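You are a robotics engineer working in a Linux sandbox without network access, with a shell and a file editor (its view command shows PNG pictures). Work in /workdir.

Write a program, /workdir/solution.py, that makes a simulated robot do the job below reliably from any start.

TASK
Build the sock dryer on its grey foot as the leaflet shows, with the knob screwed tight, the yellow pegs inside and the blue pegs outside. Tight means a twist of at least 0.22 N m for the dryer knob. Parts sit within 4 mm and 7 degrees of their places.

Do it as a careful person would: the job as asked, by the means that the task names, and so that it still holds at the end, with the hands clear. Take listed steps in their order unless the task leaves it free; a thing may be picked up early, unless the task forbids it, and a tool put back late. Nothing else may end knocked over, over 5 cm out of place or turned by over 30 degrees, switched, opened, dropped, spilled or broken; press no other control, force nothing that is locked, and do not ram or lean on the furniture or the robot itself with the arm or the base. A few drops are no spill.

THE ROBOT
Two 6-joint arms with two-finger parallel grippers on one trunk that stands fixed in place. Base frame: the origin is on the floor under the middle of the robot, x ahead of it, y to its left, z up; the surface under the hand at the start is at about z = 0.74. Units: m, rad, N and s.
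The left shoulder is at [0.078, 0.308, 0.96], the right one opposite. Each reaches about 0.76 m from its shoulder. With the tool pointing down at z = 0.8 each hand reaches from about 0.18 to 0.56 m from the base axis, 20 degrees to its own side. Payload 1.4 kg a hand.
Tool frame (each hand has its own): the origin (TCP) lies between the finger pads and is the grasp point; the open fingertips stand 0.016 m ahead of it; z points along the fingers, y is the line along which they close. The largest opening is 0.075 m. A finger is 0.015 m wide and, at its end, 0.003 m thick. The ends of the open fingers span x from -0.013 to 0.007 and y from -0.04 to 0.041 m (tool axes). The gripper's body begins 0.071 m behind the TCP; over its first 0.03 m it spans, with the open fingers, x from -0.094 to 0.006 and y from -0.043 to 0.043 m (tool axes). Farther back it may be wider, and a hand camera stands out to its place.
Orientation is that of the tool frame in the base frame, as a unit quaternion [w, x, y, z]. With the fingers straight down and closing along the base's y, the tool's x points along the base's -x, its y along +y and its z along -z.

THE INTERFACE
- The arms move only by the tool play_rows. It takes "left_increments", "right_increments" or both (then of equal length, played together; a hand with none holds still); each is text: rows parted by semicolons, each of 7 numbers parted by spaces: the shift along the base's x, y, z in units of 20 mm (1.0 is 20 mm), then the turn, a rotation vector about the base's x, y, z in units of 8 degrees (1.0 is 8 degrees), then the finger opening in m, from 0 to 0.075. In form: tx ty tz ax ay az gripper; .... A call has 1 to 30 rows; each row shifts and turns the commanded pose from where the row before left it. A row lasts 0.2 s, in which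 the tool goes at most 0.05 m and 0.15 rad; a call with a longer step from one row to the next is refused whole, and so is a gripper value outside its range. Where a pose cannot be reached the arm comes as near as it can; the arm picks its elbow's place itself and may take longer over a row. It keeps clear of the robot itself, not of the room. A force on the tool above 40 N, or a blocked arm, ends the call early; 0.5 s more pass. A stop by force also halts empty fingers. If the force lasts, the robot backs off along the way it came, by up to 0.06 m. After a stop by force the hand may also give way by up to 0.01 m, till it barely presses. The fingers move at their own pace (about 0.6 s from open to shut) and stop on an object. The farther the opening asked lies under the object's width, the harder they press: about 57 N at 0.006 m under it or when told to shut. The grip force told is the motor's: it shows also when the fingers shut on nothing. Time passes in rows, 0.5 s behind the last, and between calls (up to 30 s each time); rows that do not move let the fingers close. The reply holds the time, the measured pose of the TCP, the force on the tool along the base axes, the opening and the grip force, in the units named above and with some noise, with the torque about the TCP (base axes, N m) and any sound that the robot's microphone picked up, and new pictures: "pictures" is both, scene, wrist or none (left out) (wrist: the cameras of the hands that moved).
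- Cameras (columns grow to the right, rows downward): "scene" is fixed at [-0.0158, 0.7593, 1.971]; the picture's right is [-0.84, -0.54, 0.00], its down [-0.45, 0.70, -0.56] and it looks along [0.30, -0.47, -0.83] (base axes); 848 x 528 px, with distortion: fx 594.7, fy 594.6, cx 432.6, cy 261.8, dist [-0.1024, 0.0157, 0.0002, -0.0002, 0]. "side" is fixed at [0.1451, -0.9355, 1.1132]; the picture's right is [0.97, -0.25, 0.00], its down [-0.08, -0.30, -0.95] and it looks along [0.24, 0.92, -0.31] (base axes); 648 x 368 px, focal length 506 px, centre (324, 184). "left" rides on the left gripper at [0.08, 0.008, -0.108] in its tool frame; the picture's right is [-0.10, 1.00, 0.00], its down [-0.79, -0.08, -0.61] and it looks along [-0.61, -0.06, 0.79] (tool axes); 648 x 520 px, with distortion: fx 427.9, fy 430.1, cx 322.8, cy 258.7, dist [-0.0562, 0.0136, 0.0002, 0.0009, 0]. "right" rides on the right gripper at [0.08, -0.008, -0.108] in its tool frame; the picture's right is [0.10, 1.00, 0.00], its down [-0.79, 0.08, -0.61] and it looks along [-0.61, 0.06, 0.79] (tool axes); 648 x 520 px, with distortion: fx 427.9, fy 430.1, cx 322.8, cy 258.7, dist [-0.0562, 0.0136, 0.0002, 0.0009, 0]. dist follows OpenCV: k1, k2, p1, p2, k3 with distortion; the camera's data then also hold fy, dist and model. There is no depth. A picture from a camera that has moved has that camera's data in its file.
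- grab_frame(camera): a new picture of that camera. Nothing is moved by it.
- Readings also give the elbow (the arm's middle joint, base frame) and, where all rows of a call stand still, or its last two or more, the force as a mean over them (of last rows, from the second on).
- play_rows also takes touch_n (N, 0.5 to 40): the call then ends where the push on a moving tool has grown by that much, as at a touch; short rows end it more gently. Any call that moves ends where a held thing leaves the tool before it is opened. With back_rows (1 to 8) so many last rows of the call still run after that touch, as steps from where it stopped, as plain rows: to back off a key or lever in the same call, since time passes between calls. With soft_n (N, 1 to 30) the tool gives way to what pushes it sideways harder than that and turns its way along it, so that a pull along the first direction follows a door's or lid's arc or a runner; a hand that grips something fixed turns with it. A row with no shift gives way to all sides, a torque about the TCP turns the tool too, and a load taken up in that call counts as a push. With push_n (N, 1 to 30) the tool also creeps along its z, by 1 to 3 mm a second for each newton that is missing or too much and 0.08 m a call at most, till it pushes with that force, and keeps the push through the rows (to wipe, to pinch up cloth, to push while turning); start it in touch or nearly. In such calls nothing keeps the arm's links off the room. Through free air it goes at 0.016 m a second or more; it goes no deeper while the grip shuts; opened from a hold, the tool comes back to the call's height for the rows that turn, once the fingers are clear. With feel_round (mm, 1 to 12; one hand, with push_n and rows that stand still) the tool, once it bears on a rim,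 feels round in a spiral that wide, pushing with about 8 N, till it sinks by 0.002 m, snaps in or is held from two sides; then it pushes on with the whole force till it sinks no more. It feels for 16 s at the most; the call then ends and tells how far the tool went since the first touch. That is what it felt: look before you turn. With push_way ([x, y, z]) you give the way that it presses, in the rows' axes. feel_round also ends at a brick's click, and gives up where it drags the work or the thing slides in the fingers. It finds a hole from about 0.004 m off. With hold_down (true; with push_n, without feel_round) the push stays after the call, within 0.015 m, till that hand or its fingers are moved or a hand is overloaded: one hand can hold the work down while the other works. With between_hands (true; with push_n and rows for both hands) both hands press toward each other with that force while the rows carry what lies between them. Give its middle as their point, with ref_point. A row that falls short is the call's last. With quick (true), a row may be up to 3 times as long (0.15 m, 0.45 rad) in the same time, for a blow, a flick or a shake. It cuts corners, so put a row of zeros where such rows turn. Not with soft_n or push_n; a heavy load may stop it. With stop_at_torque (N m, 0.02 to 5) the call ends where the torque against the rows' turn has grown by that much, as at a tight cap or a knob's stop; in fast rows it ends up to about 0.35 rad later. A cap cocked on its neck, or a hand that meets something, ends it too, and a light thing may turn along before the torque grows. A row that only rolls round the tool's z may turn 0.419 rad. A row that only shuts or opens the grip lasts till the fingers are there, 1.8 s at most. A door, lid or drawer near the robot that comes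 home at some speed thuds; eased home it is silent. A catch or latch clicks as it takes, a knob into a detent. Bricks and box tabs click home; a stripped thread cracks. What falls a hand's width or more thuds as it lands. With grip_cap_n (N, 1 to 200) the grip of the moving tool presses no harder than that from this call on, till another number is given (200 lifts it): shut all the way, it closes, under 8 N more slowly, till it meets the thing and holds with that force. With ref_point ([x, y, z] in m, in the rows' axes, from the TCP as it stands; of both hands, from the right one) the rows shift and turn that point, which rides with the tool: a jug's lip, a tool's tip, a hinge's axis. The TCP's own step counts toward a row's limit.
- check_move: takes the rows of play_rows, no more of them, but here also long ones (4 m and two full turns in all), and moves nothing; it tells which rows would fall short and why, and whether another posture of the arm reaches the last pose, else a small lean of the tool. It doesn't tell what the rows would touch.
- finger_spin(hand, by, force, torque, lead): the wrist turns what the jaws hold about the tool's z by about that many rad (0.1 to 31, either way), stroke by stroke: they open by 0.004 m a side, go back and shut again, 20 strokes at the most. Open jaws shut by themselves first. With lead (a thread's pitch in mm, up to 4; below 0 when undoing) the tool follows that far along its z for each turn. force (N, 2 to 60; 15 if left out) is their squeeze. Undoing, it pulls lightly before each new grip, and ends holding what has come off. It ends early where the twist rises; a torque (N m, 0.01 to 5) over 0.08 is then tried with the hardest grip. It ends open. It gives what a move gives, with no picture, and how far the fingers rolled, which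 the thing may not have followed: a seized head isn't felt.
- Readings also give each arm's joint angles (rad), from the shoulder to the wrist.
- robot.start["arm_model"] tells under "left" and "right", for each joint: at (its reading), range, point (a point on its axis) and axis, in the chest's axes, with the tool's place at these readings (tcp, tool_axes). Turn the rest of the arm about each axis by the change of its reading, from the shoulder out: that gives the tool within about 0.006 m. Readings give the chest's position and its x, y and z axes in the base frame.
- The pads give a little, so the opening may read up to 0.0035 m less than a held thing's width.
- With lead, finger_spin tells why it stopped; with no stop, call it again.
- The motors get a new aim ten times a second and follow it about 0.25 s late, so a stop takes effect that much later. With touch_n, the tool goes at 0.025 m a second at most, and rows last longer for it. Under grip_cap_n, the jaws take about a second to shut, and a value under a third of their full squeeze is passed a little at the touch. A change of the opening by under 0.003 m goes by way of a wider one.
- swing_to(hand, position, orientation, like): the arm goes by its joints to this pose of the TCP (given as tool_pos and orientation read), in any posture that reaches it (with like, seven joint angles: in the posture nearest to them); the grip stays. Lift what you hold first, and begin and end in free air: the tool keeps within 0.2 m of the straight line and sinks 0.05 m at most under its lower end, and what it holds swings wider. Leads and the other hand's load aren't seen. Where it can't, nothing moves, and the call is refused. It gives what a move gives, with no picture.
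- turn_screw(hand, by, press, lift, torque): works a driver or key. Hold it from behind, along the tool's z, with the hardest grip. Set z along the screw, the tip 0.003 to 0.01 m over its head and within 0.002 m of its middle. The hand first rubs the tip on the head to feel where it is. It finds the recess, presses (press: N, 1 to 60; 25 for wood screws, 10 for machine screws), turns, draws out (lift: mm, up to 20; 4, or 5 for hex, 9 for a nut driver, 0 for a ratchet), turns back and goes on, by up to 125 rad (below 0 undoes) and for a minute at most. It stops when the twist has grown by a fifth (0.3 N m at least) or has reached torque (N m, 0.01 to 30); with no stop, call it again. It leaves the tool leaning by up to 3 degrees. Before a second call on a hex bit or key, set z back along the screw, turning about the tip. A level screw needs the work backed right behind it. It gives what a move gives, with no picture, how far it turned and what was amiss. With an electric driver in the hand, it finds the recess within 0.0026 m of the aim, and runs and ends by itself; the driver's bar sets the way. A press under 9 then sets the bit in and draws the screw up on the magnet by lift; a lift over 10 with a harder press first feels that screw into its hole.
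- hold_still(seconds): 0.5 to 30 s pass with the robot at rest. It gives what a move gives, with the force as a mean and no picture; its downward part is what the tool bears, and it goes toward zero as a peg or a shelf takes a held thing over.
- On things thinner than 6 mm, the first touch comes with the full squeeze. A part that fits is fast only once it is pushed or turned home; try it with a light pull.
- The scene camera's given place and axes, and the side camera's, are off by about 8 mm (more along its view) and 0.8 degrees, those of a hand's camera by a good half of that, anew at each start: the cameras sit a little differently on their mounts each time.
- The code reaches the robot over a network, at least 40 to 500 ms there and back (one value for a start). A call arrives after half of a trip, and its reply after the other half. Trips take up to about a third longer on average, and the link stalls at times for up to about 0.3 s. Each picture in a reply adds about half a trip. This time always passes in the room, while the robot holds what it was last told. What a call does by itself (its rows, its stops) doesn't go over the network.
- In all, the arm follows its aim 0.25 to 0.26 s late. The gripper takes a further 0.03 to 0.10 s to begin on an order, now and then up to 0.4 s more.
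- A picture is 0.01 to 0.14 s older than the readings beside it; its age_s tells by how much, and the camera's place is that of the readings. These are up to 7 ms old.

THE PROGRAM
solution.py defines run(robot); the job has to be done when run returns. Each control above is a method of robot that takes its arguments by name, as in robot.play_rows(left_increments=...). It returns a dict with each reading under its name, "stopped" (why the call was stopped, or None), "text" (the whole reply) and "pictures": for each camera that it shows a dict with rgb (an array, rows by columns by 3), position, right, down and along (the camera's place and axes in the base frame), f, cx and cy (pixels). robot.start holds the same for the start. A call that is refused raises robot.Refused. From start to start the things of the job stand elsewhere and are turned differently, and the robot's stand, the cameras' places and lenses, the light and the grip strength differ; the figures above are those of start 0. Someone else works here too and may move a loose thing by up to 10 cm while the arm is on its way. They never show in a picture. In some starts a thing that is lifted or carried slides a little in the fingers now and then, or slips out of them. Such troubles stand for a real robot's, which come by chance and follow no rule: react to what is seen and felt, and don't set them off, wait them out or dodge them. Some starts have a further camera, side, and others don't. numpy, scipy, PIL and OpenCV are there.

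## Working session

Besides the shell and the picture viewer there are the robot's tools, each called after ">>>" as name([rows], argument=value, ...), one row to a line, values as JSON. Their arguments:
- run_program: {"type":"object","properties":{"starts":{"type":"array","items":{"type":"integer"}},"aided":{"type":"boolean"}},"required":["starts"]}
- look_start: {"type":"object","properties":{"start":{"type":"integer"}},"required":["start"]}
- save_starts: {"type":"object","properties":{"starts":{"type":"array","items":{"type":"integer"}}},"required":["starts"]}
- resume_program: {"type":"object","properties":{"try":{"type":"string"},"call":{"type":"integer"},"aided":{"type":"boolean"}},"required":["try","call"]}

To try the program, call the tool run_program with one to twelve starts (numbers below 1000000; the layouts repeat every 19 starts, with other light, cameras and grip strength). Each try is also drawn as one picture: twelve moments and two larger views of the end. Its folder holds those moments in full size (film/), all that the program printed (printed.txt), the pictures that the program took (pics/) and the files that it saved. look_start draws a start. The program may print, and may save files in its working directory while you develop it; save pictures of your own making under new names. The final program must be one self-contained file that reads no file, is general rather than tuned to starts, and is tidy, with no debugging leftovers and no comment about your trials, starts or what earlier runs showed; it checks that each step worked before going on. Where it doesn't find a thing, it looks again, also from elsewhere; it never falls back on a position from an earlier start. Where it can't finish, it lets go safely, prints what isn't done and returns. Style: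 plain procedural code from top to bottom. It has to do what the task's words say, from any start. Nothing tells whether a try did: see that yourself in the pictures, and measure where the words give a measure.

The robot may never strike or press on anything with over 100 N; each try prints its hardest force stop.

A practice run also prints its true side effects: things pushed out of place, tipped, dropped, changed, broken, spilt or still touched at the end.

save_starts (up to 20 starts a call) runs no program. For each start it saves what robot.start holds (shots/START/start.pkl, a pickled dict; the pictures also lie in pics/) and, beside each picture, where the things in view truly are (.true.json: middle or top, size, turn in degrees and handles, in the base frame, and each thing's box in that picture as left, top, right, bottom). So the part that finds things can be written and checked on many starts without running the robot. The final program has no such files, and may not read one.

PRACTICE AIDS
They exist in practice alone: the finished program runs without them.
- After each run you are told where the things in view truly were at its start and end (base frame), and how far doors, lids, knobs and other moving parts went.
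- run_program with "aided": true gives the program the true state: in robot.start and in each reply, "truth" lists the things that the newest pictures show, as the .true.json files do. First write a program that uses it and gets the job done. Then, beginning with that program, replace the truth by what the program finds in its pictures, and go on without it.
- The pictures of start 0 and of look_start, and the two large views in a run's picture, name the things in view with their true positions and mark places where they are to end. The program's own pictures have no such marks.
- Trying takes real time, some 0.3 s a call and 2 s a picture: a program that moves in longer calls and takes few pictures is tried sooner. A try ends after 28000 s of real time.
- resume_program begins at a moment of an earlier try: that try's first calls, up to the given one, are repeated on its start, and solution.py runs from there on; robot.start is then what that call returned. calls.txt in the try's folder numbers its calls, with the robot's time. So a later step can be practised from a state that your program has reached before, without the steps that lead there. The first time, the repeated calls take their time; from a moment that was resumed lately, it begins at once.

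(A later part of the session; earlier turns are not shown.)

```bash
cd /workdir && cat src/20_move.py src/30_vision.py
```

```text
# ---------------------------------------------------------------- moving the hands

OPEN = 0.075
PLAY = 0.0032
STICTION = np.array([4.5e-3 + PLAY, 9e-3, 8e-3, 7e-3, 7e-3, 6.5e-3])
STIFFNESS = np.array([80, 80, 80, 10, 10, 10.0])
MID_POSTURE = np.array([0.3, 0.3, 1.7, 1.1, 1.57, 0])
# joint zeros, joint gains, joint terms that only turn the tool, tool shift and turn, base shift and turn
ERROR_SIZES = np.repeat([0.015, 0.012, 0.02, 0.002, 0.02, 0.002, 0.01], [6, 6, 6, 3, 3, 3, 3])
CAMERA_MOUNT = {'left': delta([0.0797, 0.0078, -0.1070, -0.4966, -0.5471, 1.6008]),
                'right': delta([0.0799, -0.0076, -0.1077, -0.5338, -0.4835, 1.4153])}

STATE = {}   # the robot and its last reply
HANDS = {}   # for each hand: readings, last command, calibration, what it holds
PARTS = {}   # for each thing on the table: kind, pose, what it rests on


def read_pose(reply, hand):
    w, *v = reply[hand + '_orientation']
    return delta(np.r_[reply[hand + '_tool_pos'], 2 * np.arctan2(norm(v), w) * unit(v)])


def tool_at(hand, q, errors=None):
    """Where the tool truly is when the joints read q. ERROR_SIZES lists the terms."""
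    e = HANDS[hand]['errors'] if errors is None else errors
    q = q + e[:6] + e[6:12] * (q - MID_POSTURE)
    T, turned = links(hand, np.array([q, q + e[12:18]]))[3]
    base = delta(e[24:30])
    T[..., :3, :3] = base[:3, :3] @ turned[..., :3, :3]
    T[..., :3, 3] += base[:3, 3]
    return T @ delta(e[18:24])


def joints_for(hand, T, rounds=3):
    """What the joints read when the tool truly is at T."""
    read = T @ inv(tool(hand)) @ links(hand, HANDS[hand]['q'])[3]
    for _ in range(rounds - 1):
        read = read @ inv(tool_at(hand, joints(hand, read))) @ T
    return joints(hand, read)


def tool(hand):
    return tool_at(hand, HANDS[hand]['q'])


def take_reading(hand, read):
    """The first joint has play: the arm follows its motor only once that is taken up."""
    H = HANDS[hand]
    H['motors'] = read
    H['q'] = np.r_[np.clip(H['turned_at'], read[0] - PLAY, read[0] + PLAY), read[1:]]
    H['turned_at'] = H['q'][0]
    if H['holds']:
        PARTS[H['holds']]['T'] = tool(hand) @ H['grasp']


def take_reply(reply):
    STATE['reply'] = reply
    for hand, H in HANDS.items():
        read = joints(hand, read_pose(reply, hand))
        take_reading(hand, read if np.isfinite(read).all() else np.delete(reply[hand + '_joint angles'], 2))
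        H['width'] = reply[hand + '_gripper_width']


def set_up(robot):
    PARTS.clear()
    STATE.clear()
    STATE.update(robot=robot, sightings=[], absent=[], lost_at=np.array([0.35, 0, 0]), random=np.random.default_rng(1))
    for hand in SIDE:
        HANDS[hand] = dict(sent=read_pose(robot.start, hand), sag=np.array([1, -2.5, -2.5, 0, 1, 1]) * 1e-3,
                           turned_at=robot.start[hand + '_joint angles'][0], errors=np.zeros(len(ERROR_SIZES)),
                           mount=CAMERA_MOUNT[hand], opening=OPEN, holds=None, place=None)
    take_reply(robot.start)


def commands(hand, path, idle):
    """Poses to command so that the sticky joints follow the path, and each joint's last direction."""
    H = HANDS[hand]
    lead = np.zeros(6) if idle else (joints(hand, H['sent']) - H['q'] - H['sag']) / STICTION
    lead = np.clip(np.nan_to_num(lead), -1, 1)
    aims = []
    for before, q in zip([H['q'], *path], path):
        lead = np.clip(lead + (q - before) / 1e-3, -1, 1)
        aims.append(q + H['sag'] + STICTION * lead)
    return links(hand, np.clip(aims, LOWEST + 0.005, HIGHEST - 0.005))[3], lead


def rows_between(poses, openings):
    steps = [np.r_[b[:3, 3] - a[:3, 3], twist(b @ inv(a))[3:]] for a, b in zip(poses, poses[1:])]
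    return np.c_[np.array(steps) / np.repeat([0.02, 8 * DEG], 3), openings]


def send(poses, **options):
    """Plays the commanded poses of one or both hands; returns why the robot stopped, or None."""
    tables = {h: rows_between([HANDS[h]['sent'], *P], [HANDS[h]['opening']] * len(P)) for h, P in poses.items()}
    size = np.max([np.maximum(norm(t[:, :3]) / 2.4, norm(t[:, 3:6]) / 1.05) for t in tables.values()], 0)
    pieces = size.astype(int) + 1
    for t in tables.values():
        t[:, :6] /= pieces[:, None]
    tables = {h: np.repeat(t, pieces, 0) for h, t in tables.items()}
    for first in range(0, pieces.sum(), 30):
        rows = {h + '_increments': ';'.join(' '.join('%.5f' % v for v in row) for row in t[first:first + 30])
                for h, t in tables.items()}
        reply = STATE['robot'].play_rows(pictures='none', **rows, **options)
        take_reply(reply)
        stopped = reply['stopped'] or 'out of reach' in reply['text'] and 'the arm fell short'
        for hand, t in tables.items():
            H = HANDS[hand]
            for row in t[first:first + 30]:
                H['sent'] = shift(H['sent'][:3, 3] + 0.02 * row[:3]) @ delta(np.r_[0, 0, 0, 8 * DEG * row[3:6]]) @ shift(-H['sent'][:3, 3]) @ H['sent']
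            if stopped:
                H['sent'] = read_pose(reply, hand) if reply['stopped'] else links(hand, H['q'] + H['sag'])[3]
        for hand, H in HANDS.items():
            if has_slipped(hand):
                raise Trouble('the %s slipped out of the %s hand' % (H['holds'], hand))
        if stopped:
            return stopped
    return None


def has_slipped(hand):
    H = HANDS[hand]
    return H['holds'] and H['opening'] == 0 and H['width'] < H['held_width'] - 0.005


def follow(paths, free=True, **options):
    """Follows joint paths, one row a point. In free air it learns how far the joints sag."""
    count = max(len(path) for path in paths.values())
    plans = {h: commands(h, [*path, *[path[-1]] * (count - len(path))], False) for h, path in paths.items()}
    for hand, path in paths.items():
        swing = np.r_[HANDS[hand]['q'][0], np.array(path)[:, 0]]
        moving = np.nonzero(np.abs(np.diff(swing)) > 1e-6)[0]
        turns = np.nonzero(np.diff(np.sign(np.diff(swing)[moving])))[0]
        HANDS[hand]['turned_at'] = swing[moving[turns[-1] + 1] if len(turns) else 0]
    stopped = send({h: plan[0] for h, plan in plans.items()}, **options)
    if free and not stopped:
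        for hand, (_, lead) in plans.items():
            miss = np.clip(paths[hand][-1] - HANDS[hand]['q'], -0.015, 0.015)
            HANDS[hand]['sag'] = np.clip(HANDS[hand]['sag'] + 0.5 * miss * (np.abs(lead) > 0.9), -0.035, 0.035)
    return stopped


def paced(hand, corners, step=0.035):
    """A joint path through the corners, in rows that start and end gently."""
    corners = np.array(corners)
    fine = np.vstack([np.linspace(a, b, 8, endpoint=False) for a, b in zip(corners, corners[1:])] + [corners[-1]])
    moves = rows_between(links(hand, fine)[3], np.zeros(len(fine) - 1))
    cost = np.max([norm(moves[:, :3]) * 0.02 / step, norm(moves[:, 3:6]) * 1.15,
                   np.abs(np.diff(fine, axis=0)).max(1) / 0.16], 0)
    clock = np.r_[0, np.cumsum(cost + 1e-9)]
    rows = int(clock[-1]) + 3
    speed = np.minimum(np.minimum(np.arange(rows) + 1, 0.6 * (rows - np.arange(rows))), 2.0)
    times = np.cumsum(speed) / speed.sum() * clock[-1]
    return np.array([np.interp(times, clock, fine[:, j]) for j in range(6)]).T


def straight(hand, goal, start=None, step=0.01):
    """Joint angles along the straight line to the goal."""
    start = tool(hand) if start is None else start
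    way = twist(inv(start) @ goal)
    count = int(max(norm(way[:3]) / step, norm(way[3:]) / 0.08)) + 1
    return joints_for(hand, np.array([start @ delta(way * s) for s in np.linspace(0, 1, count + 1)]))


def slide_to(hand, goal, step=0.012, free=True):
    """Moves the tool along a straight line."""
    path = straight(hand, goal)
    if slack(path[1:]).min() < -0.02:
        raise Trouble('out of reach')
    return follow({hand: paced(hand, path, step)}, free)


def settle(hand, goal, within=0.7 * MM, tip=(0, 0, 0), tries=4):
    """Nudges the tool till the point tip (tool frame) is where the goal puts it."""
    for _ in range(tries):
        now = tool(hand)
        if norm(carry(now, tip) - carry(goal, tip)) < within and norm(twist(inv(now) @ goal)[3:]) < 0.6 * DEG:
            return
        path = straight(hand, goal, step=0.004)[1:]
        if slack(path).min() < -0.02:
            raise Trouble('out of reach')
        if follow({hand: [*path, path[-1]]}):
            return


def lead_for(hand, force, point):
    """How far the aims must lead the soft joints for the tool to push at that point with this force."""
    T = tool_at(hand, HANDS[hand]['q'] + np.vstack([np.zeros(6), np.eye(6) * 1e-5]))
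    moves = carry(T[1:] @ inv(T[0]), point) - point
    return moves @ force / 1e-5 / STIFFNESS


def relax(hand, opening=None):
    """Takes the arm's push off whatever it touches; then sets the fingers, if an opening is given."""
    rest = commands(hand, [HANDS[hand]['q']], True)[0]
    send({hand: rest})
    if opening is not None:
        fingers(hand, opening)


def fingers(hand, opening, **options):
    HANDS[hand]['opening'] = float(np.clip(opening, 0, OPEN))
    send({hand: [HANDS[hand]['sent']]}, **options)


# ---------------------------------------------------------------- fitting drawings to pictures

VAGUE = np.diag(np.repeat([0.05, 0.5], 3) ** -2)
NO_FIT = dict(score=0, match=0, count=0, shown=0, evidence=-99)


def ramp(value, low, high):
    return np.clip((value - low) / (high - low), 0, 1)


def chroma(rgb, blur):
    g = np.log(cv2.GaussianBlur(rgb.astype(np.float32), (0, 0), blur) + 4)
    return g[..., 0] - g[..., 1], g[..., 2] - g[..., 1]


def layers(pic):
    """The picture's tones (times 50) and how much each pixel has of each colour (0 to 255)."""
    if 'layers' not in pic:
        g = np.sqrt(pic['rgb'].astype(np.float32) / 255 + 0.01) * 100
        tones = g @ np.array([[1 / 3, 1.5, 0.75], [1 / 3, -1.5, 0.75], [1 / 3, 0, -1.5]], np.float32)
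        a, b = (c - np.float32(t) for c, t in zip(chroma(pic['rgb'], 0.9), HANDS[pic['hand']]['table_colour']))
        yellow = ramp(-b, 0.5, 0.75) * ramp(a, 0, 0.1)
        colours = [ramp(-a, 0.12, 0.3) * ramp(b, 0.26, 0.19),
                   ramp(a + b, 0.05, 0.12) * ramp(np.abs(a - 0.08), 0.16, 0.1) * ramp(np.abs(b - 0.13), 0.19, 0.14),
                   yellow, ramp(b, 0.25, 0.4) * ramp(-a, 0, 0.12), ramp(a, 0.15, 0.24) * ramp(-b, 0.05, 0.15) * (1 - yellow)]
        pic['layers'] = (cv2.GaussianBlur(tones, (0, 0), 0.6) * 50).astype(np.int16), (np.array(colours) * 255).astype(np.uint8)
    return pic['layers']


def project(pic, X):
    """Pixels of the points X, given in the camera's frame."""
    x, y = (X[..., k] / np.maximum(X[..., 2], 1e-4) for k in (0, 1))
    k1, k2, p1, p2 = pic.get('dist', np.zeros(5))[:4]
    r2 = np.minimum(x * x + y * y, 2.0)
    s = 1 + k1 * r2 + k2 * r2 * r2
    return np.stack([pic['f'] * (x * s + 2 * p1 * x * y + p2 * (r2 + 2 * x * x)) + pic['cx'],
                     pic.get('fy', pic['f']) * (y * s + p1 * (r2 + 2 * y * y) + 2 * p2 * x * y) + pic['cy']], -1)


def sight_line(pic, uv):
    K = np.array([[pic['f'], 0, pic['cx']], [0, pic.get('fy', pic['f']), pic['cy']], [0, 0, 1.0]])
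    xy = cv2.undistortPoints(np.array([[uv]], float), K, np.array(pic.get('dist', np.zeros(5)), float))
    return np.r_[xy.ravel(), 1]


def in_picture(pic, X, uv, border=3):
    height, width = pic['rgb'].shape[:2]
    return (X[..., 2] > 0.02) & (uv > border).all(-1) & (uv < [width - 1 - border, height - 1 - border]).all(-1)


def hidden(eye, X, solids, grow=-0.0003):
    """Which of the points X have one of the solids between them and the eye."""
    ray = X - eye
    out = np.zeros(len(X), bool)
    for planes in solids:
        speed = ray @ planes[:, :3].T
        speed[np.abs(speed) < 1e-12] = 1e-12
        t = -(planes[:, :3] @ eye + planes[:, 3] - grow) / speed
        enter, leave = np.where(speed < 0, t, 0).max(1), np.where(speed > 0, t, 9).min(1)
        out |= (enter < leave) & (enter < 1 - 0.001 / norm(ray)) & (leave > 0)
    return out


def covered(pic, X, covers):
    """Which points (base frame) are behind one of the covers: (solids, pose, margin)."""
    out = np.zeros(len(X), bool)
    for solids, T, grow in covers:
        back = inv(T)
        out[~out] = hidden(carry(back, pic['T'][:3, 3]), carry(back, X[~out]), solids, grow)
    return out


def outline(pic, model, T, covers):
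    """The model's visible edge points: rows, points (part frame), pixels, outward normals, whether a crease."""
    E = model['edges']
    along, A, B, radius, kind = E[:, 3:6], E[:, 6:9], E[:, 9:12], E[:, 12:13], E[:, 13]
    view = inv(pic['T']) @ T
    eye = inv(view)[:3, 3]
    v = unit(eye - E[:, :3])
    a, b, end_on = (A * v).sum(1), (B * v).sum(1), (along * v).sum(1)
    out = unit(np.cross(along, v))
    out *= np.where(kind == ROUND, A[:, 0], np.sign((out * (A + B)).sum(1)))[:, None]
    toward = unit(v - along * end_on[:, None])
    s = np.clip(radius / np.maximum(((eye - E[:, :3]) * toward).sum(1), 1e-4)[:, None], 0, 0.9)
    crease = (a > 0) & (b > 0) & (kind != ROUND)
    X = E[:, :3] + radius * np.where(crease[:, None], unit(A + B), out * np.sqrt(1 - s * s) + toward * s)
    uv = project(pic, carry(view, X))
    facing = (kind == ROUND) | (np.where(kind == CONCAVE, np.minimum(a, b) - 0.12, np.maximum(a, b)) > 0)
    rows = np.nonzero(facing & (np.abs(end_on) < 0.97) & in_picture(pic, carry(view, X), uv))[0]
    rows = rows[~hidden(eye, X[rows], model['solids'])]
    rows = rows[~covered(pic, carry(T, X[rows]), covers)]
    X, uv = X[rows], uv[rows]
    tangent, outward = (project(pic, carry(view, X + 1e-4 * d[rows])) - uv for d in (along, out))
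    normal = unit(tangent[:, ::-1] * [1, -1])
    normal *= np.where((outward * normal).sum(1) < 0, -1, 1)[:, None]
    return rows, X, uv, normal, crease[rows]


def colour_at(pic, colour, uv):
    maps = layers(pic)[1]
    u, v = (np.clip(uv[..., k].round().astype(int), 0, maps.shape[2 - k] - 1) for k in (0, 1))
    return maps[colour, v, u] / 255


def nearest_edges(pic, uv, normal, colour, crease, span):
    """For each point: the offset of the likeliest edge along its normal, and how far to trust it."""
    s = np.arange(-span - 1.5, span + 1.6, 0.5)
    track = uv[:, None] + s[None, :, None] * normal[:, None]
    tones = 0
    for k in (-1.5, 0, 1.5):
        at = (track + k * (normal[:, ::-1] * [1, -1])[:, None]).astype(np.float32)
        tones = tones + cv2.remap(layers(pic)[0], at[..., 0], at[..., 1], cv2.INTER_LINEAR, borderMode=cv2.BORDER_REPLICATE) / 150
    slope = norm(tones[:, 2:] - tones[:, :-2])
    inside, outside = (colour_at(pic, colour[:, None], track[:, 2:-2] + k * normal[:, None]) for k in (-2.2, 2.2))
    liking = (0.3 + 0.7 * inside) * (1 - 0.4 * outside * ~crease[:, None])
    peak = (slope[:, 1:-1] >= slope[:, 2:]) & (slope[:, 1:-1] > slope[:, :-2])
    merit = peak * np.sqrt(np.minimum(slope[:, 1:-1], 12)) * liking * np.exp(-0.5 * (s[2:-2] / (0.6 * span)) ** 2)
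    k, r = merit.argmax(1), np.arange(len(uv))
    before, top, after = slope[r, k], slope[r, k + 1], slope[r, k + 2]
    offset = s[k + 2] + np.clip(0.25 * (before - after) / np.minimum(before - 2 * top + after, -1e-6), -0.5, 0.5)
    return offset, ramp(top, 0.5, 2.5) * (merit.max(1) > 0), inside[r, k]


def fit(pic, model, guess, axes, doubt, covers, start=None, spans=(6, 4, 3, 2, 2)):
    """Refines a pose. doubt: how far the guess may be off along and about the axes of the frame 'axes'."""
    to_camera, from_part = inv(pic['T']) @ axes, inv(axes) @ guess
    x = np.zeros(6) if start is None else twist(inv(axes) @ start @ inv(from_part))
    prior = np.diag(np.asarray(doubt, float) ** -2)
    for span in spans:
        rows, X, uv, normal, crease = outline(pic, model, axes @ delta(x) @ from_part, covers)
        if len(rows) < 12:
            return dict(NO_FIT, T=guess)
        offset, trust, inside = nearest_edges(pic, uv, normal, model['edges'][rows, 14].astype(int), crease, span)
        J = np.array([((project(pic, carry(to_camera @ delta(x + e) @ from_part, X)) - uv) * normal).sum(1) / 1e-6
                      for e in np.eye(6) * 1e-6]).T
        share, step = np.where(crease, 0.35, 1.0), np.zeros(6)
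        for power in (1, 1, 2, 2):
            weight = 0.5 * trust * share * (0.4 + 0.6 * inside) / (1 + ((J @ step - offset) / (0.25 * span)) ** 2) ** power
            H = J.T @ (J * weight[:, None])
            step = np.linalg.solve(H + prior, J.T @ (weight * offset) - prior @ x)
        x = x + step
    good = ramp(np.abs(J @ step - offset), 1.3, 0.6) * ramp(trust, 0, 0.4) * share
    unbiased = x + np.linalg.solve(H + VAGUE, J.T @ (weight * (offset - J @ step)))
    tinted = (good * (0.3 + 0.7 * ramp(inside, 0, 0.5))).sum()
    spill = (colour_at(pic, model['edges'][rows, 14].astype(int), uv + 4 * normal) * ~crease).sum()
    return dict(T=axes @ delta(x) @ from_part, score=tinted / share.sum(), match=good.sum() / share.sum(), count=good.sum(),
                evidence=0.85 * (good.sum() + tinted) - 0.7 * share.sum() - 1.5 * spill, shown=len(rows),
                strain=np.sqrt(x @ prior @ x), axes=axes, spread=np.linalg.inv(H + prior),
                unbiased=axes @ delta(unbiased) @ from_part, information=H + VAGUE)


def scan(pic, model, poses, reach, covers):
    """Slides each pose over the picture by up to reach pixels; gives (match, pose), the best first."""
    drawn = [(T, outline(pic, model, T, covers)) for T in poses]
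    drawn = [(T, o) for T, o in drawn if len(o[0]) >= 12]
    if not drawn:
        return []
    tones, colours = layers(pic)
    pixels = np.vstack([o[2] for _, o in drawn])
    corner = pixels.min(0).astype(int) - 5 - reach
    size = pixels.max(0).astype(int) + 6 + reach - corner
    used = np.unique(model['edges'][:, 14]).astype(int)
    move = np.c_[np.eye(2), -corner].astype(np.float32)
    patch = cv2.warpAffine(tones, move, tuple(size), borderMode=cv2.BORDER_REPLICATE).astype(np.float32) / 50
    patch = cv2.GaussianBlur(patch, (0, 0), 0.8)
    gx, gy = cv2.Sobel(patch, -1, 1, 0, scale=1 / 8), cv2.Sobel(patch, -1, 0, 1, scale=1 / 8)
    power = (gx * gx + gy * gy).sum(2)
    gain = 1 / ((np.sqrt(power) + 1e-3) * (np.sqrt(power) + 1.5))
    tint = cv2.warpAffine(colours[used].max(0), move, tuple(size)).astype(np.float32) / 255
    field = cv2.GaussianBlur(np.dstack([(gx * gx - gy * gy).sum(2) * gain, 2 * (gx * gy).sum(2) * gain, tint]), (0, 0), 1.0)
    found = []
    for T, (_, X, uv, normal, crease) in drawn:
        stencil = np.zeros((*(size - 2 * reach)[::-1], 3), np.float32)
        share = np.where(crease, 0.35, 1.0)
        for layer, side, value in ((0, 0, normal[:, 0] ** 2 - normal[:, 1] ** 2), (1, 0, 2 * normal.prod(1)),
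                                   (2, -2.5, 0.5), (2, 3, -0.25 * ~crease)):
            u, v = (uv + side * normal - corner - reach).round().astype(int).T
            np.add.at(stencil[..., layer], (v, u), value * share / (share.sum() + 15))
        _, match, _, at = cv2.minMaxLoc(cv2.matchTemplate(field, stencil, cv2.TM_CCORR))
        middle = carry(inv(pic['T']) @ T, X.mean(0))
        moved = sight_line(pic, project(pic, middle) + at - reach) * middle[2]
        found.append((match, shift(pic['T'][:3, :3] @ (moved - middle)) @ T))
    return sorted(found, key=lambda f: -f[0])


def take_picture(hand, pic=None):
    """A new picture of the hand's camera, with the camera's pose as well as it is known."""
    pic = dict(pic or STATE['robot'].grab_frame(camera=hand)['pictures'][hand], hand=hand)
    read = delta(twist(frame(pic['right'], pic['down'], pic['along'], pic['position']))) @ inv(CAMERA_MOUNT[hand])
    take_reading(hand, joints(hand, read))
    pic.update(q=HANDS[hand]['q'], width=HANDS[hand]['width'], other_tool=tool(OTHER[hand]), other_width=HANDS[OTHER[hand]]['width'])
    return place_camera(pic)


def place_camera(pic):
    pic['tool'] = tool_at(pic['hand'], pic['q'])
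    pic['T'] = pic['tool'] @ HANDS[pic['hand']]['mount']
    return pic


def in_view(pic, points, covers):
    """Pixels of the points (base frame), and which of them are in view."""
    X = carry(inv(pic['T']), points)
    uv = project(pic, X)
    seen = in_picture(pic, X, uv) & (norm(X) < 0.62)
    seen[seen] = ~covered(pic, points[seen], covers)
    return uv, seen


def own_covers(pic, margin=0.6 * MM):
    return [(gripper_solids(pic['width']), pic['tool'], margin), (PLATE_SOLIDS, EYE, 0.005)]


def learn_table_colour(hand, pictures):
    """Colours are judged against the bare table's."""
    grid = np.mgrid[0.2:0.62:0.01, -0.55:0.55:0.01, TABLE:TABLE + 0.5].reshape(3, -1).T
    samples = []
    for pic in pictures:
        uv, seen = in_view(pic, grid, own_covers(pic, 2 * MM))
        u, v = uv[seen].astype(int).T
        samples.append(np.stack([c[v, u] for c in chroma(pic['rgb'], 1.5)], -1))
    samples = np.vstack(samples)
    colour = max(samples[::25], key=lambda s: (norm(samples - s) < 0.04).sum())
    HANDS[hand]['table_colour'] = np.median(samples[norm(samples - colour) < 0.06], axis=0)


def learn_mount(hand, pictures):
    """Finds from the fingers' outline how the camera sits on the gripper."""
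    fits = []
    for pic in pictures:
        model = draw_fingers(pic['width'])
        _, start = scan(pic, model, [pic['tool'] @ shift(UP * z) for z in np.arange(-16, 17, 2) * MM], 40, [])[0]
        found = fit(pic, model, pic['tool'], pic['T'], [0.006] * 3 + [0.005] * 3, [], start)
        fits.append((found['score'], twist(inv(found['T']) @ pic['T'])))
    fits.sort(key=lambda f: -f[0])
    HANDS[hand]['mount'] = delta(np.median([f[1] for f in fits[:3]], axis=0))
```

```bash
cd /workdir && cat src/35_calibrate.py src/40_room.py
```

```text
# ---------------------------------------------------------------- calibrating the arms on things at rest
# Each thing at rest has a mark. All sightings of all marks give the arms' errors and the marks' poses together.

ON_TABLE = np.array([0.05, 0.05, 0.0003, 0.003, 0.003, 0.5])
SIGHTING_NOISE = np.diag(np.repeat([0.0005, 0.003], 3) ** 2)


def middle_of(part):
    return carry(part['T'], part['model']['middle'])


def error_about(point, T, reference):
    """Shift and turn (base axes, about the point) that take the reference pose to T."""
    return twist(shift(-point) @ T @ inv(reference) @ shift(point))


def set_pose(name, T):
    """Moves a thing together with all that rests on it."""
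    change = T @ inv(PARTS[name]['T'])
    PARTS[name]['T'] = T
    for other, part in PARTS.items():
        if part['on'] == name:
            set_pose(other, change @ part['T'])


def new_mark(name, doubt=ON_TABLE):
    part = PARTS[name]
    part['mark'] = dict(T=part['T'], first=part['T'], middle=middle_of(part), doubt=doubt)


def sensitivity(hand, q, point):
    """How a point that rides with the tool shifts and turns with each of the arm's errors."""
    errors, T = HANDS[hand]['errors'], tool_at(hand, q)
    return np.array([error_about(point, tool_at(hand, q, errors + e), T) for e in np.diag(ERROR_SIZES) * 1e-3]).T / 1e-3


def add_sighting(pic, mark, found):
    STATE['sightings'].append(dict(
        hand=pic['hand'], q=pic['q'], seen=inv(pic['tool']) @ found['unbiased'], mark=mark,
        weight=np.linalg.inv(np.linalg.inv(found['information']) + SIGHTING_NOISE),
        slope=sensitivity(pic['hand'], pic['q'], mark['middle'])))


def error_prior(hand):
    """Errors count in units of their usual size; together they leave the TCP near its reading."""
    if 'prior' not in HANDS[hand]:
        places = [(0.3, 0.3, 0.8), (0.5, 0.3, 0.8), (0.35, 0.05, 0.8), (0.3, 0.1, 1.0), (0.3, 0.4, 0.95)]
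        postures = [joints(hand, pointing(np.multiply(p, [1, SIDE[hand], 1]), 0, 0.1)) for p in places]
        slopes = np.vstack([sensitivity(hand, q, tool_at(hand, q)[:3, 3])[:3] for q in postures]) / 0.007
        HANDS[hand]['prior'] = np.eye(len(ERROR_SIZES)) + slopes.T @ slopes
    return HANDS[hand]['prior']


def calibrate(rounds=2):
    """Robust least squares over all sightings."""
    marks = list({id(s['mark']): s['mark'] for s in STATE['sightings']}.values())
    n = len(ERROR_SIZES)
    columns = {'left': np.arange(n), 'right': np.arange(n, 2 * n)}
    columns.update({id(mark): 2 * n + 6 * k + np.arange(6) for k, mark in enumerate(marks)})
    for _ in range(rounds):
        H, g = np.zeros((2 * n + 6 * len(marks),) * 2), np.zeros(2 * n + 6 * len(marks))
        terms = [(columns[h], np.eye(n), error_prior(h), HANDS[h]['errors'] / ERROR_SIZES) for h in SIDE]
        terms += [(columns[id(m)], np.eye(6), np.diag(m['doubt'] ** -2), error_about(m['middle'], m['T'], m['first']))
                  for m in marks]
        for hand in SIDE:
            own = [s for s in STATE['sightings'] if s['hand'] == hand]
            for s, T in zip(own, tool_at(hand, np.reshape([s['q'] for s in own], (-1, 6)))):
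                miss = error_about(s['mark']['middle'], T @ s['seen'], s['mark']['T'])
                s['miss'] = np.sqrt(miss @ s['weight'] @ miss)
                terms.append((np.r_[columns[hand], columns[id(s['mark'])]], np.c_[s['slope'], -np.eye(6)],
                              s['weight'] / (1 + (s['miss'] / 4) ** 2), miss))
        for at, J, weight, miss in terms:
            H[np.ix_(at, at)] += J.T @ weight @ J
            g[at] -= J.T @ weight @ miss
        step = np.linalg.solve(H, g)
        for hand in SIDE:
            HANDS[hand]['errors'] = HANDS[hand]['errors'] + step[columns[hand]] * ERROR_SIZES
        for m in marks:
            m['T'] = shift(m['middle']) @ delta(step[columns[id(m)]]) @ shift(-m['middle']) @ m['T']
    for name, part in PARTS.items():
        if part['mark']:
            set_pose(name, part['mark']['T'])
    for hand, H in HANDS.items():
        take_reading(hand, H['motors'])


# ---------------------------------------------------------------- keeping clear of things
# The hand and what it holds are balls (x, y, z, radius); all else is blocks.

FINGER_ROWS = [(14.5, -5.5, 5, 1.5), (9, -10.5, 4.3, 2), (2, -15, 3.7, 2.6), (-6, -22, 3, 3.3), (-15, -29, 2, 4.5),
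               (-26, -38, 0, 6.8), (-39, -52, -3, 9.5), (-54, -74, -6, 12.5)]
FINGER_BALLS = [(x, s * r, z, r) for s in (1, -1) for z, a, b, r in FINGER_ROWS for x in np.linspace(a, b, 4)]
BODY_BALLS = [(x, y, -75, 15) for x in (-74, -54, -34, -14) for y in (-36, -12, 12, 36)]
BODY_BALLS += [(x, y, z, 6) for x in (-88, 0) for y in (-38, 38) for z in (-76, -96)]
BODY_BALLS += [(-44, 0, -112, 48), (-44, 0, -165, 46), (82, 0, -118, 24), (48, 0, -118, 18), (17, 0, -113, 20)]
HAND_BALLS = np.array(FINGER_BALLS + BODY_BALLS) * MM
FINGER_SIDES = np.r_[np.sign(HAND_BALLS[:len(FINGER_BALLS), 1]), np.zeros(len(BODY_BALLS))]
FOREARM_BALLS = np.outer(np.linspace(0, 1, 6), [-0.06, 0, 0.245])
MOTOR_BALLS = np.array([(-0.072, 0, 0.078), (-0.068, 0, 0.04), (-0.035, 0, 0.035)])
ABOVE_GRIPPER = slice(len(HAND_BALLS) - 5, None)
# the table, the wall, the robot's plate, column and shoulders, and the neighbours' things to the left and right
ROOM = np.array([(500, 0, 600, 1500, 500, 740), (1040, 0, 200, 1500, 500, 1800), np.add(PLATE, (0, 0, 9, 0, -5, 0)), (0, 0, 60, 0, 800, 1800),
                 (60, 300, 55, 0, 800, 1000), (60, -300, 55, 0, 800, 1000), (500, 950, 600, 300, 500, 800),
                 (500, -910, 600, 300, 500, 840)]) * MM
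HOME = {hand: pointing([0.24, 0.46 * s, 0.97], 35 * DEG * s, 0) for hand, s in SIDE.items()}
JOINT_REACH = np.array([0.45, 0.45, 0.4, 0.3, 0.22, 0.12])
DRAWN_IN = np.array([0, -0.15, 1.5, 1.0, 1.57, 0])   # joint angles that hold the hand high


def stuffing(model):
    """Balls that fill a model."""
    if 'balls' not in model:
        balls = []
        for x, y, hx, hy, z0, z1 in model['blocks']:
            half = np.array([hx, hy if hy > 0 else hx, (z1 - z0) / 2])
            r = min(half.min(), 0.008)
            pitch = max(1.5 * r, 0.17 * min(half[:2]))
            grid = np.stack(np.meshgrid(*[np.linspace(r - h, h - r, int(np.ceil(2 * (h - r) / pitch - 0.2)) + 1)
                                          for h in half]), -1).reshape(-1, 3)
            if hy <= 0:
                out = norm(grid[:, :2])
                grid = (grid * np.c_[np.tile(np.minimum(1, (hx - r) / (out + 1e-9))[:, None], 2), np.ones(len(out))])[out >= -hy]
            balls.append(np.c_[grid + [x, y, (z0 + z1) / 2], np.full(len(grid), r)])
        model['balls'] = np.vstack(balls)
    return model['balls']


def gripper_balls(T, opening):
    """Centres and radii of the gripper's balls at the tool poses T."""
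    spread = np.multiply.outer(np.asarray(opening) / 2, FINGER_SIDES)[..., None] * [0, 1, 0]
    return carry(T, HAND_BALLS[:, :3] + spread), HAND_BALLS[:, 3]


def load_balls(name, T):
    balls = stuffing(PARTS[name]['model'])
    return carry(T, balls[:, :3]), balls[:, 3]


def together(*sets):
    return np.concatenate([s[0] for s in sets], -2), np.concatenate([s[1] for s in sets])


def arm_balls(hand, q, T, opening):
    _, fore, wrist, _ = links(hand, q)
    return together(gripper_balls(T, opening), (carry(fore, FOREARM_BALLS), np.full(len(FOREARM_BALLS), 0.05)),
                    (carry(wrist, MOTOR_BALLS), np.full(len(MOTOR_BALLS), 0.037)))


def present_balls(hand, q):
    """The arm at the joint angles q, with its present opening and load."""
    H, T = HANDS[hand], tool_at(hand, q)
    balls = arm_balls(hand, q, T, H['width'])
    return together(balls, load_balls(H['holds'], T @ H['grasp'])) if H['holds'] else balls


def block_distance(blocks, points):
    best = np.full(points.shape[:-1], 9.0)
    for x, y, hx, hy, z0, z1 in blocks:
        dx, dy, c = points[..., 0] - x, points[..., 1] - y, np.abs(points[..., 2] - (z0 + z1) / 2) - (z1 - z0) / 2
        if hy > 0:
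            a, b = np.abs(dx) - hx, np.abs(dy) - hy
        else:
            a = np.hypot(dx, dy) - hx
            b = -hy - hx - a if hy < 0 else a * 0 - 1
        outside = np.sqrt(np.maximum(a, 0) ** 2 + np.maximum(b, 0) ** 2 + np.maximum(c, 0) ** 2)
        best = np.minimum(best, outside + np.minimum(np.maximum(np.maximum(a, b), c), 0))
    return best


def gap_to(balls, model, T):
    """For each pose, the gap between the balls and a thing; gaps over 5 cm all count the same."""
    centres, radii = balls
    gaps = np.full(centres.shape[:-1], 0.05)
    near = ((centres - carry(T, model['middle'])) ** 2).sum(-1) < (model['size'] + 0.05 + radii) ** 2
    if near.any():
        gaps[near] = block_distance(model['blocks'], carry(inv(T), centres[near])) - np.broadcast_to(radii, near.shape)[near]
    return np.minimum(gaps.min(-1), 0.05)


def gap_between(balls, others):
    """The same for two sets of balls."""
    (a, ra), (b, rb) = balls, others
    square = (a * a).sum(-1)[..., :, None] + (b * b).sum(-1)[..., None, :] - 2 * a @ np.swapaxes(b, -1, -2)
    return np.minimum((np.sqrt(np.maximum(square, 0)) - ra[:, None] - rb).min((-1, -2)), 0.05)


def clearance(balls, ignore=(), room=ROOM):
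    gaps = [gap_to(balls, part['model'], part['T']) for name, part in PARTS.items()
            if name not in ignore and part['state'] != 'held']
    return np.min(gaps + [(block_distance(room, balls[0]) - balls[1]).min(-1, initial=0.05)], 0)


def gap_to_other_hand(hand, balls):
    """The robot wants more room between its own arms than the balls say."""
    return gap_between(balls, present_balls(OTHER[hand], HANDS[OTHER[hand]]['q'])) - 0.004


def travel_gap(hand, q):
    balls = present_balls(hand, q)
    return np.minimum(clearance(balls), gap_to_other_hand(hand, balls))


def route(hand, goal, margin):
    """Corners of a free joint path to the goal, or None. Two trees of free ways grow from its ends till they meet."""
    ends = np.array([HANDS[hand]['q'], goal])
    end_gaps, end_places = travel_gap(hand, ends), tool_at(hand, ends)[:, :3, 3]

    def free_part(a, b):
        """The points from a toward b that can be reached, and whether b is among them."""
        way = np.linspace(a, b, int(np.abs((b - a) * JOINT_REACH).sum() / 0.014) + 3)
        for first in range(1, len(way), 16):
            q = way[first:first + 16]
            away = norm(tool_at(hand, q)[:, None, :3, 3] - end_places)
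            free = travel_gap(hand, q) >= np.minimum(margin, (end_gaps - 0.0015 + 8 * margin * away).min(1))
            if not free.all():
                return way[:first + free.argmin()], False
        return way, True

    def grow(tree, target):
        nearest = min(tree, key=lambda way: norm((way[-1] - target) * JOINT_REACH))
        points, arrived = free_part(nearest[-1], target)
        branches = [[*nearest, q] for q in (points[::-6] if arrived else points[-2:0:-6])]
        tree += branches
        return branches[0] if branches else None, arrived

    if free_part(*ends)[1]:
        return list(ends)
    random, trees = STATE['random'], [[[q]] for q in ends]
    targets = ends[0] + np.clip(random.uniform(-0.3, 1.3, (500, 1)), 0, 1) * (ends[1] - ends[0])
    targets += random.uniform(0, 1, (500, 1)) * (DRAWN_IN - targets) * [0, 1, 1, 0.5, 0.5, 0]
    targets += random.normal(size=(500, 6)) * [0.3, 0.3, 0.3, 0.35, 0.25, 0.3] * np.linspace(0.6, 2, 500)[:, None]
    for k, target in enumerate(targets[slack(targets) > 0.04]):
        out, _ = grow(trees[k % 2], target)
        back, met = grow(trees[1 - k % 2], out[-1]) if out else (None, False)
        if met:
            way = out + back[-2::-1]
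            return cut_corners(way[::-1] if k % 2 else way, lambda a, b: free_part(a, b)[1])
    return None


def cut_corners(way, is_free):
    for _ in range(2):
        points = [q for a, b in zip(way, way[1:]) for q in np.linspace(b, a, 4, endpoint=False)[::-1]]
        way, first = [way[0]], 0
        while first < len(points):
            first = next((k for k in range(len(points) - 1, first, -1) if is_free(way[-1], points[k])), first) + 1
            way.append(points[first - 1])
        way.reverse()
    return way


def travel(hand, T, may_park=True):
    """Takes the tool to the pose T by a free way; an idle hand that is in the way is parked first."""
    goal, other = joints_for(hand, T), OTHER[hand]
    if slack(goal) < 0:
        raise Trouble('out of reach')
    may_park = may_park and not HANDS[other]['holds'] and not parked(other)
    corners = None
    if not may_park or gap_to_other_hand(hand, present_balls(hand, goal)) > 0.012:
        corners = route(hand, goal, 0.022)
    if corners is None and may_park:
        park(other)
    for margin in (0.022, 0.012, 0.005):
        corners = corners or route(hand, goal, margin)
    if corners is None:
        raise Trouble('no free way')
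    legs = [paced(hand, leg, 0.026 if HANDS[hand]['holds'] else 0.036) for leg in zip(corners, corners[1:])]
    stopped = follow({hand: np.vstack([np.vstack([leg, leg[-1]]) for leg in legs])})
    if stopped:
        raise Trouble('stopped on the way: %s' % stopped)


def parked(hand):
    return norm(tool(hand)[:3, 3] - HOME[hand][:3, 3]) < 0.03


def park(hand):
    if not parked(hand):
        travel(hand, HOME[hand], may_park=False)
```

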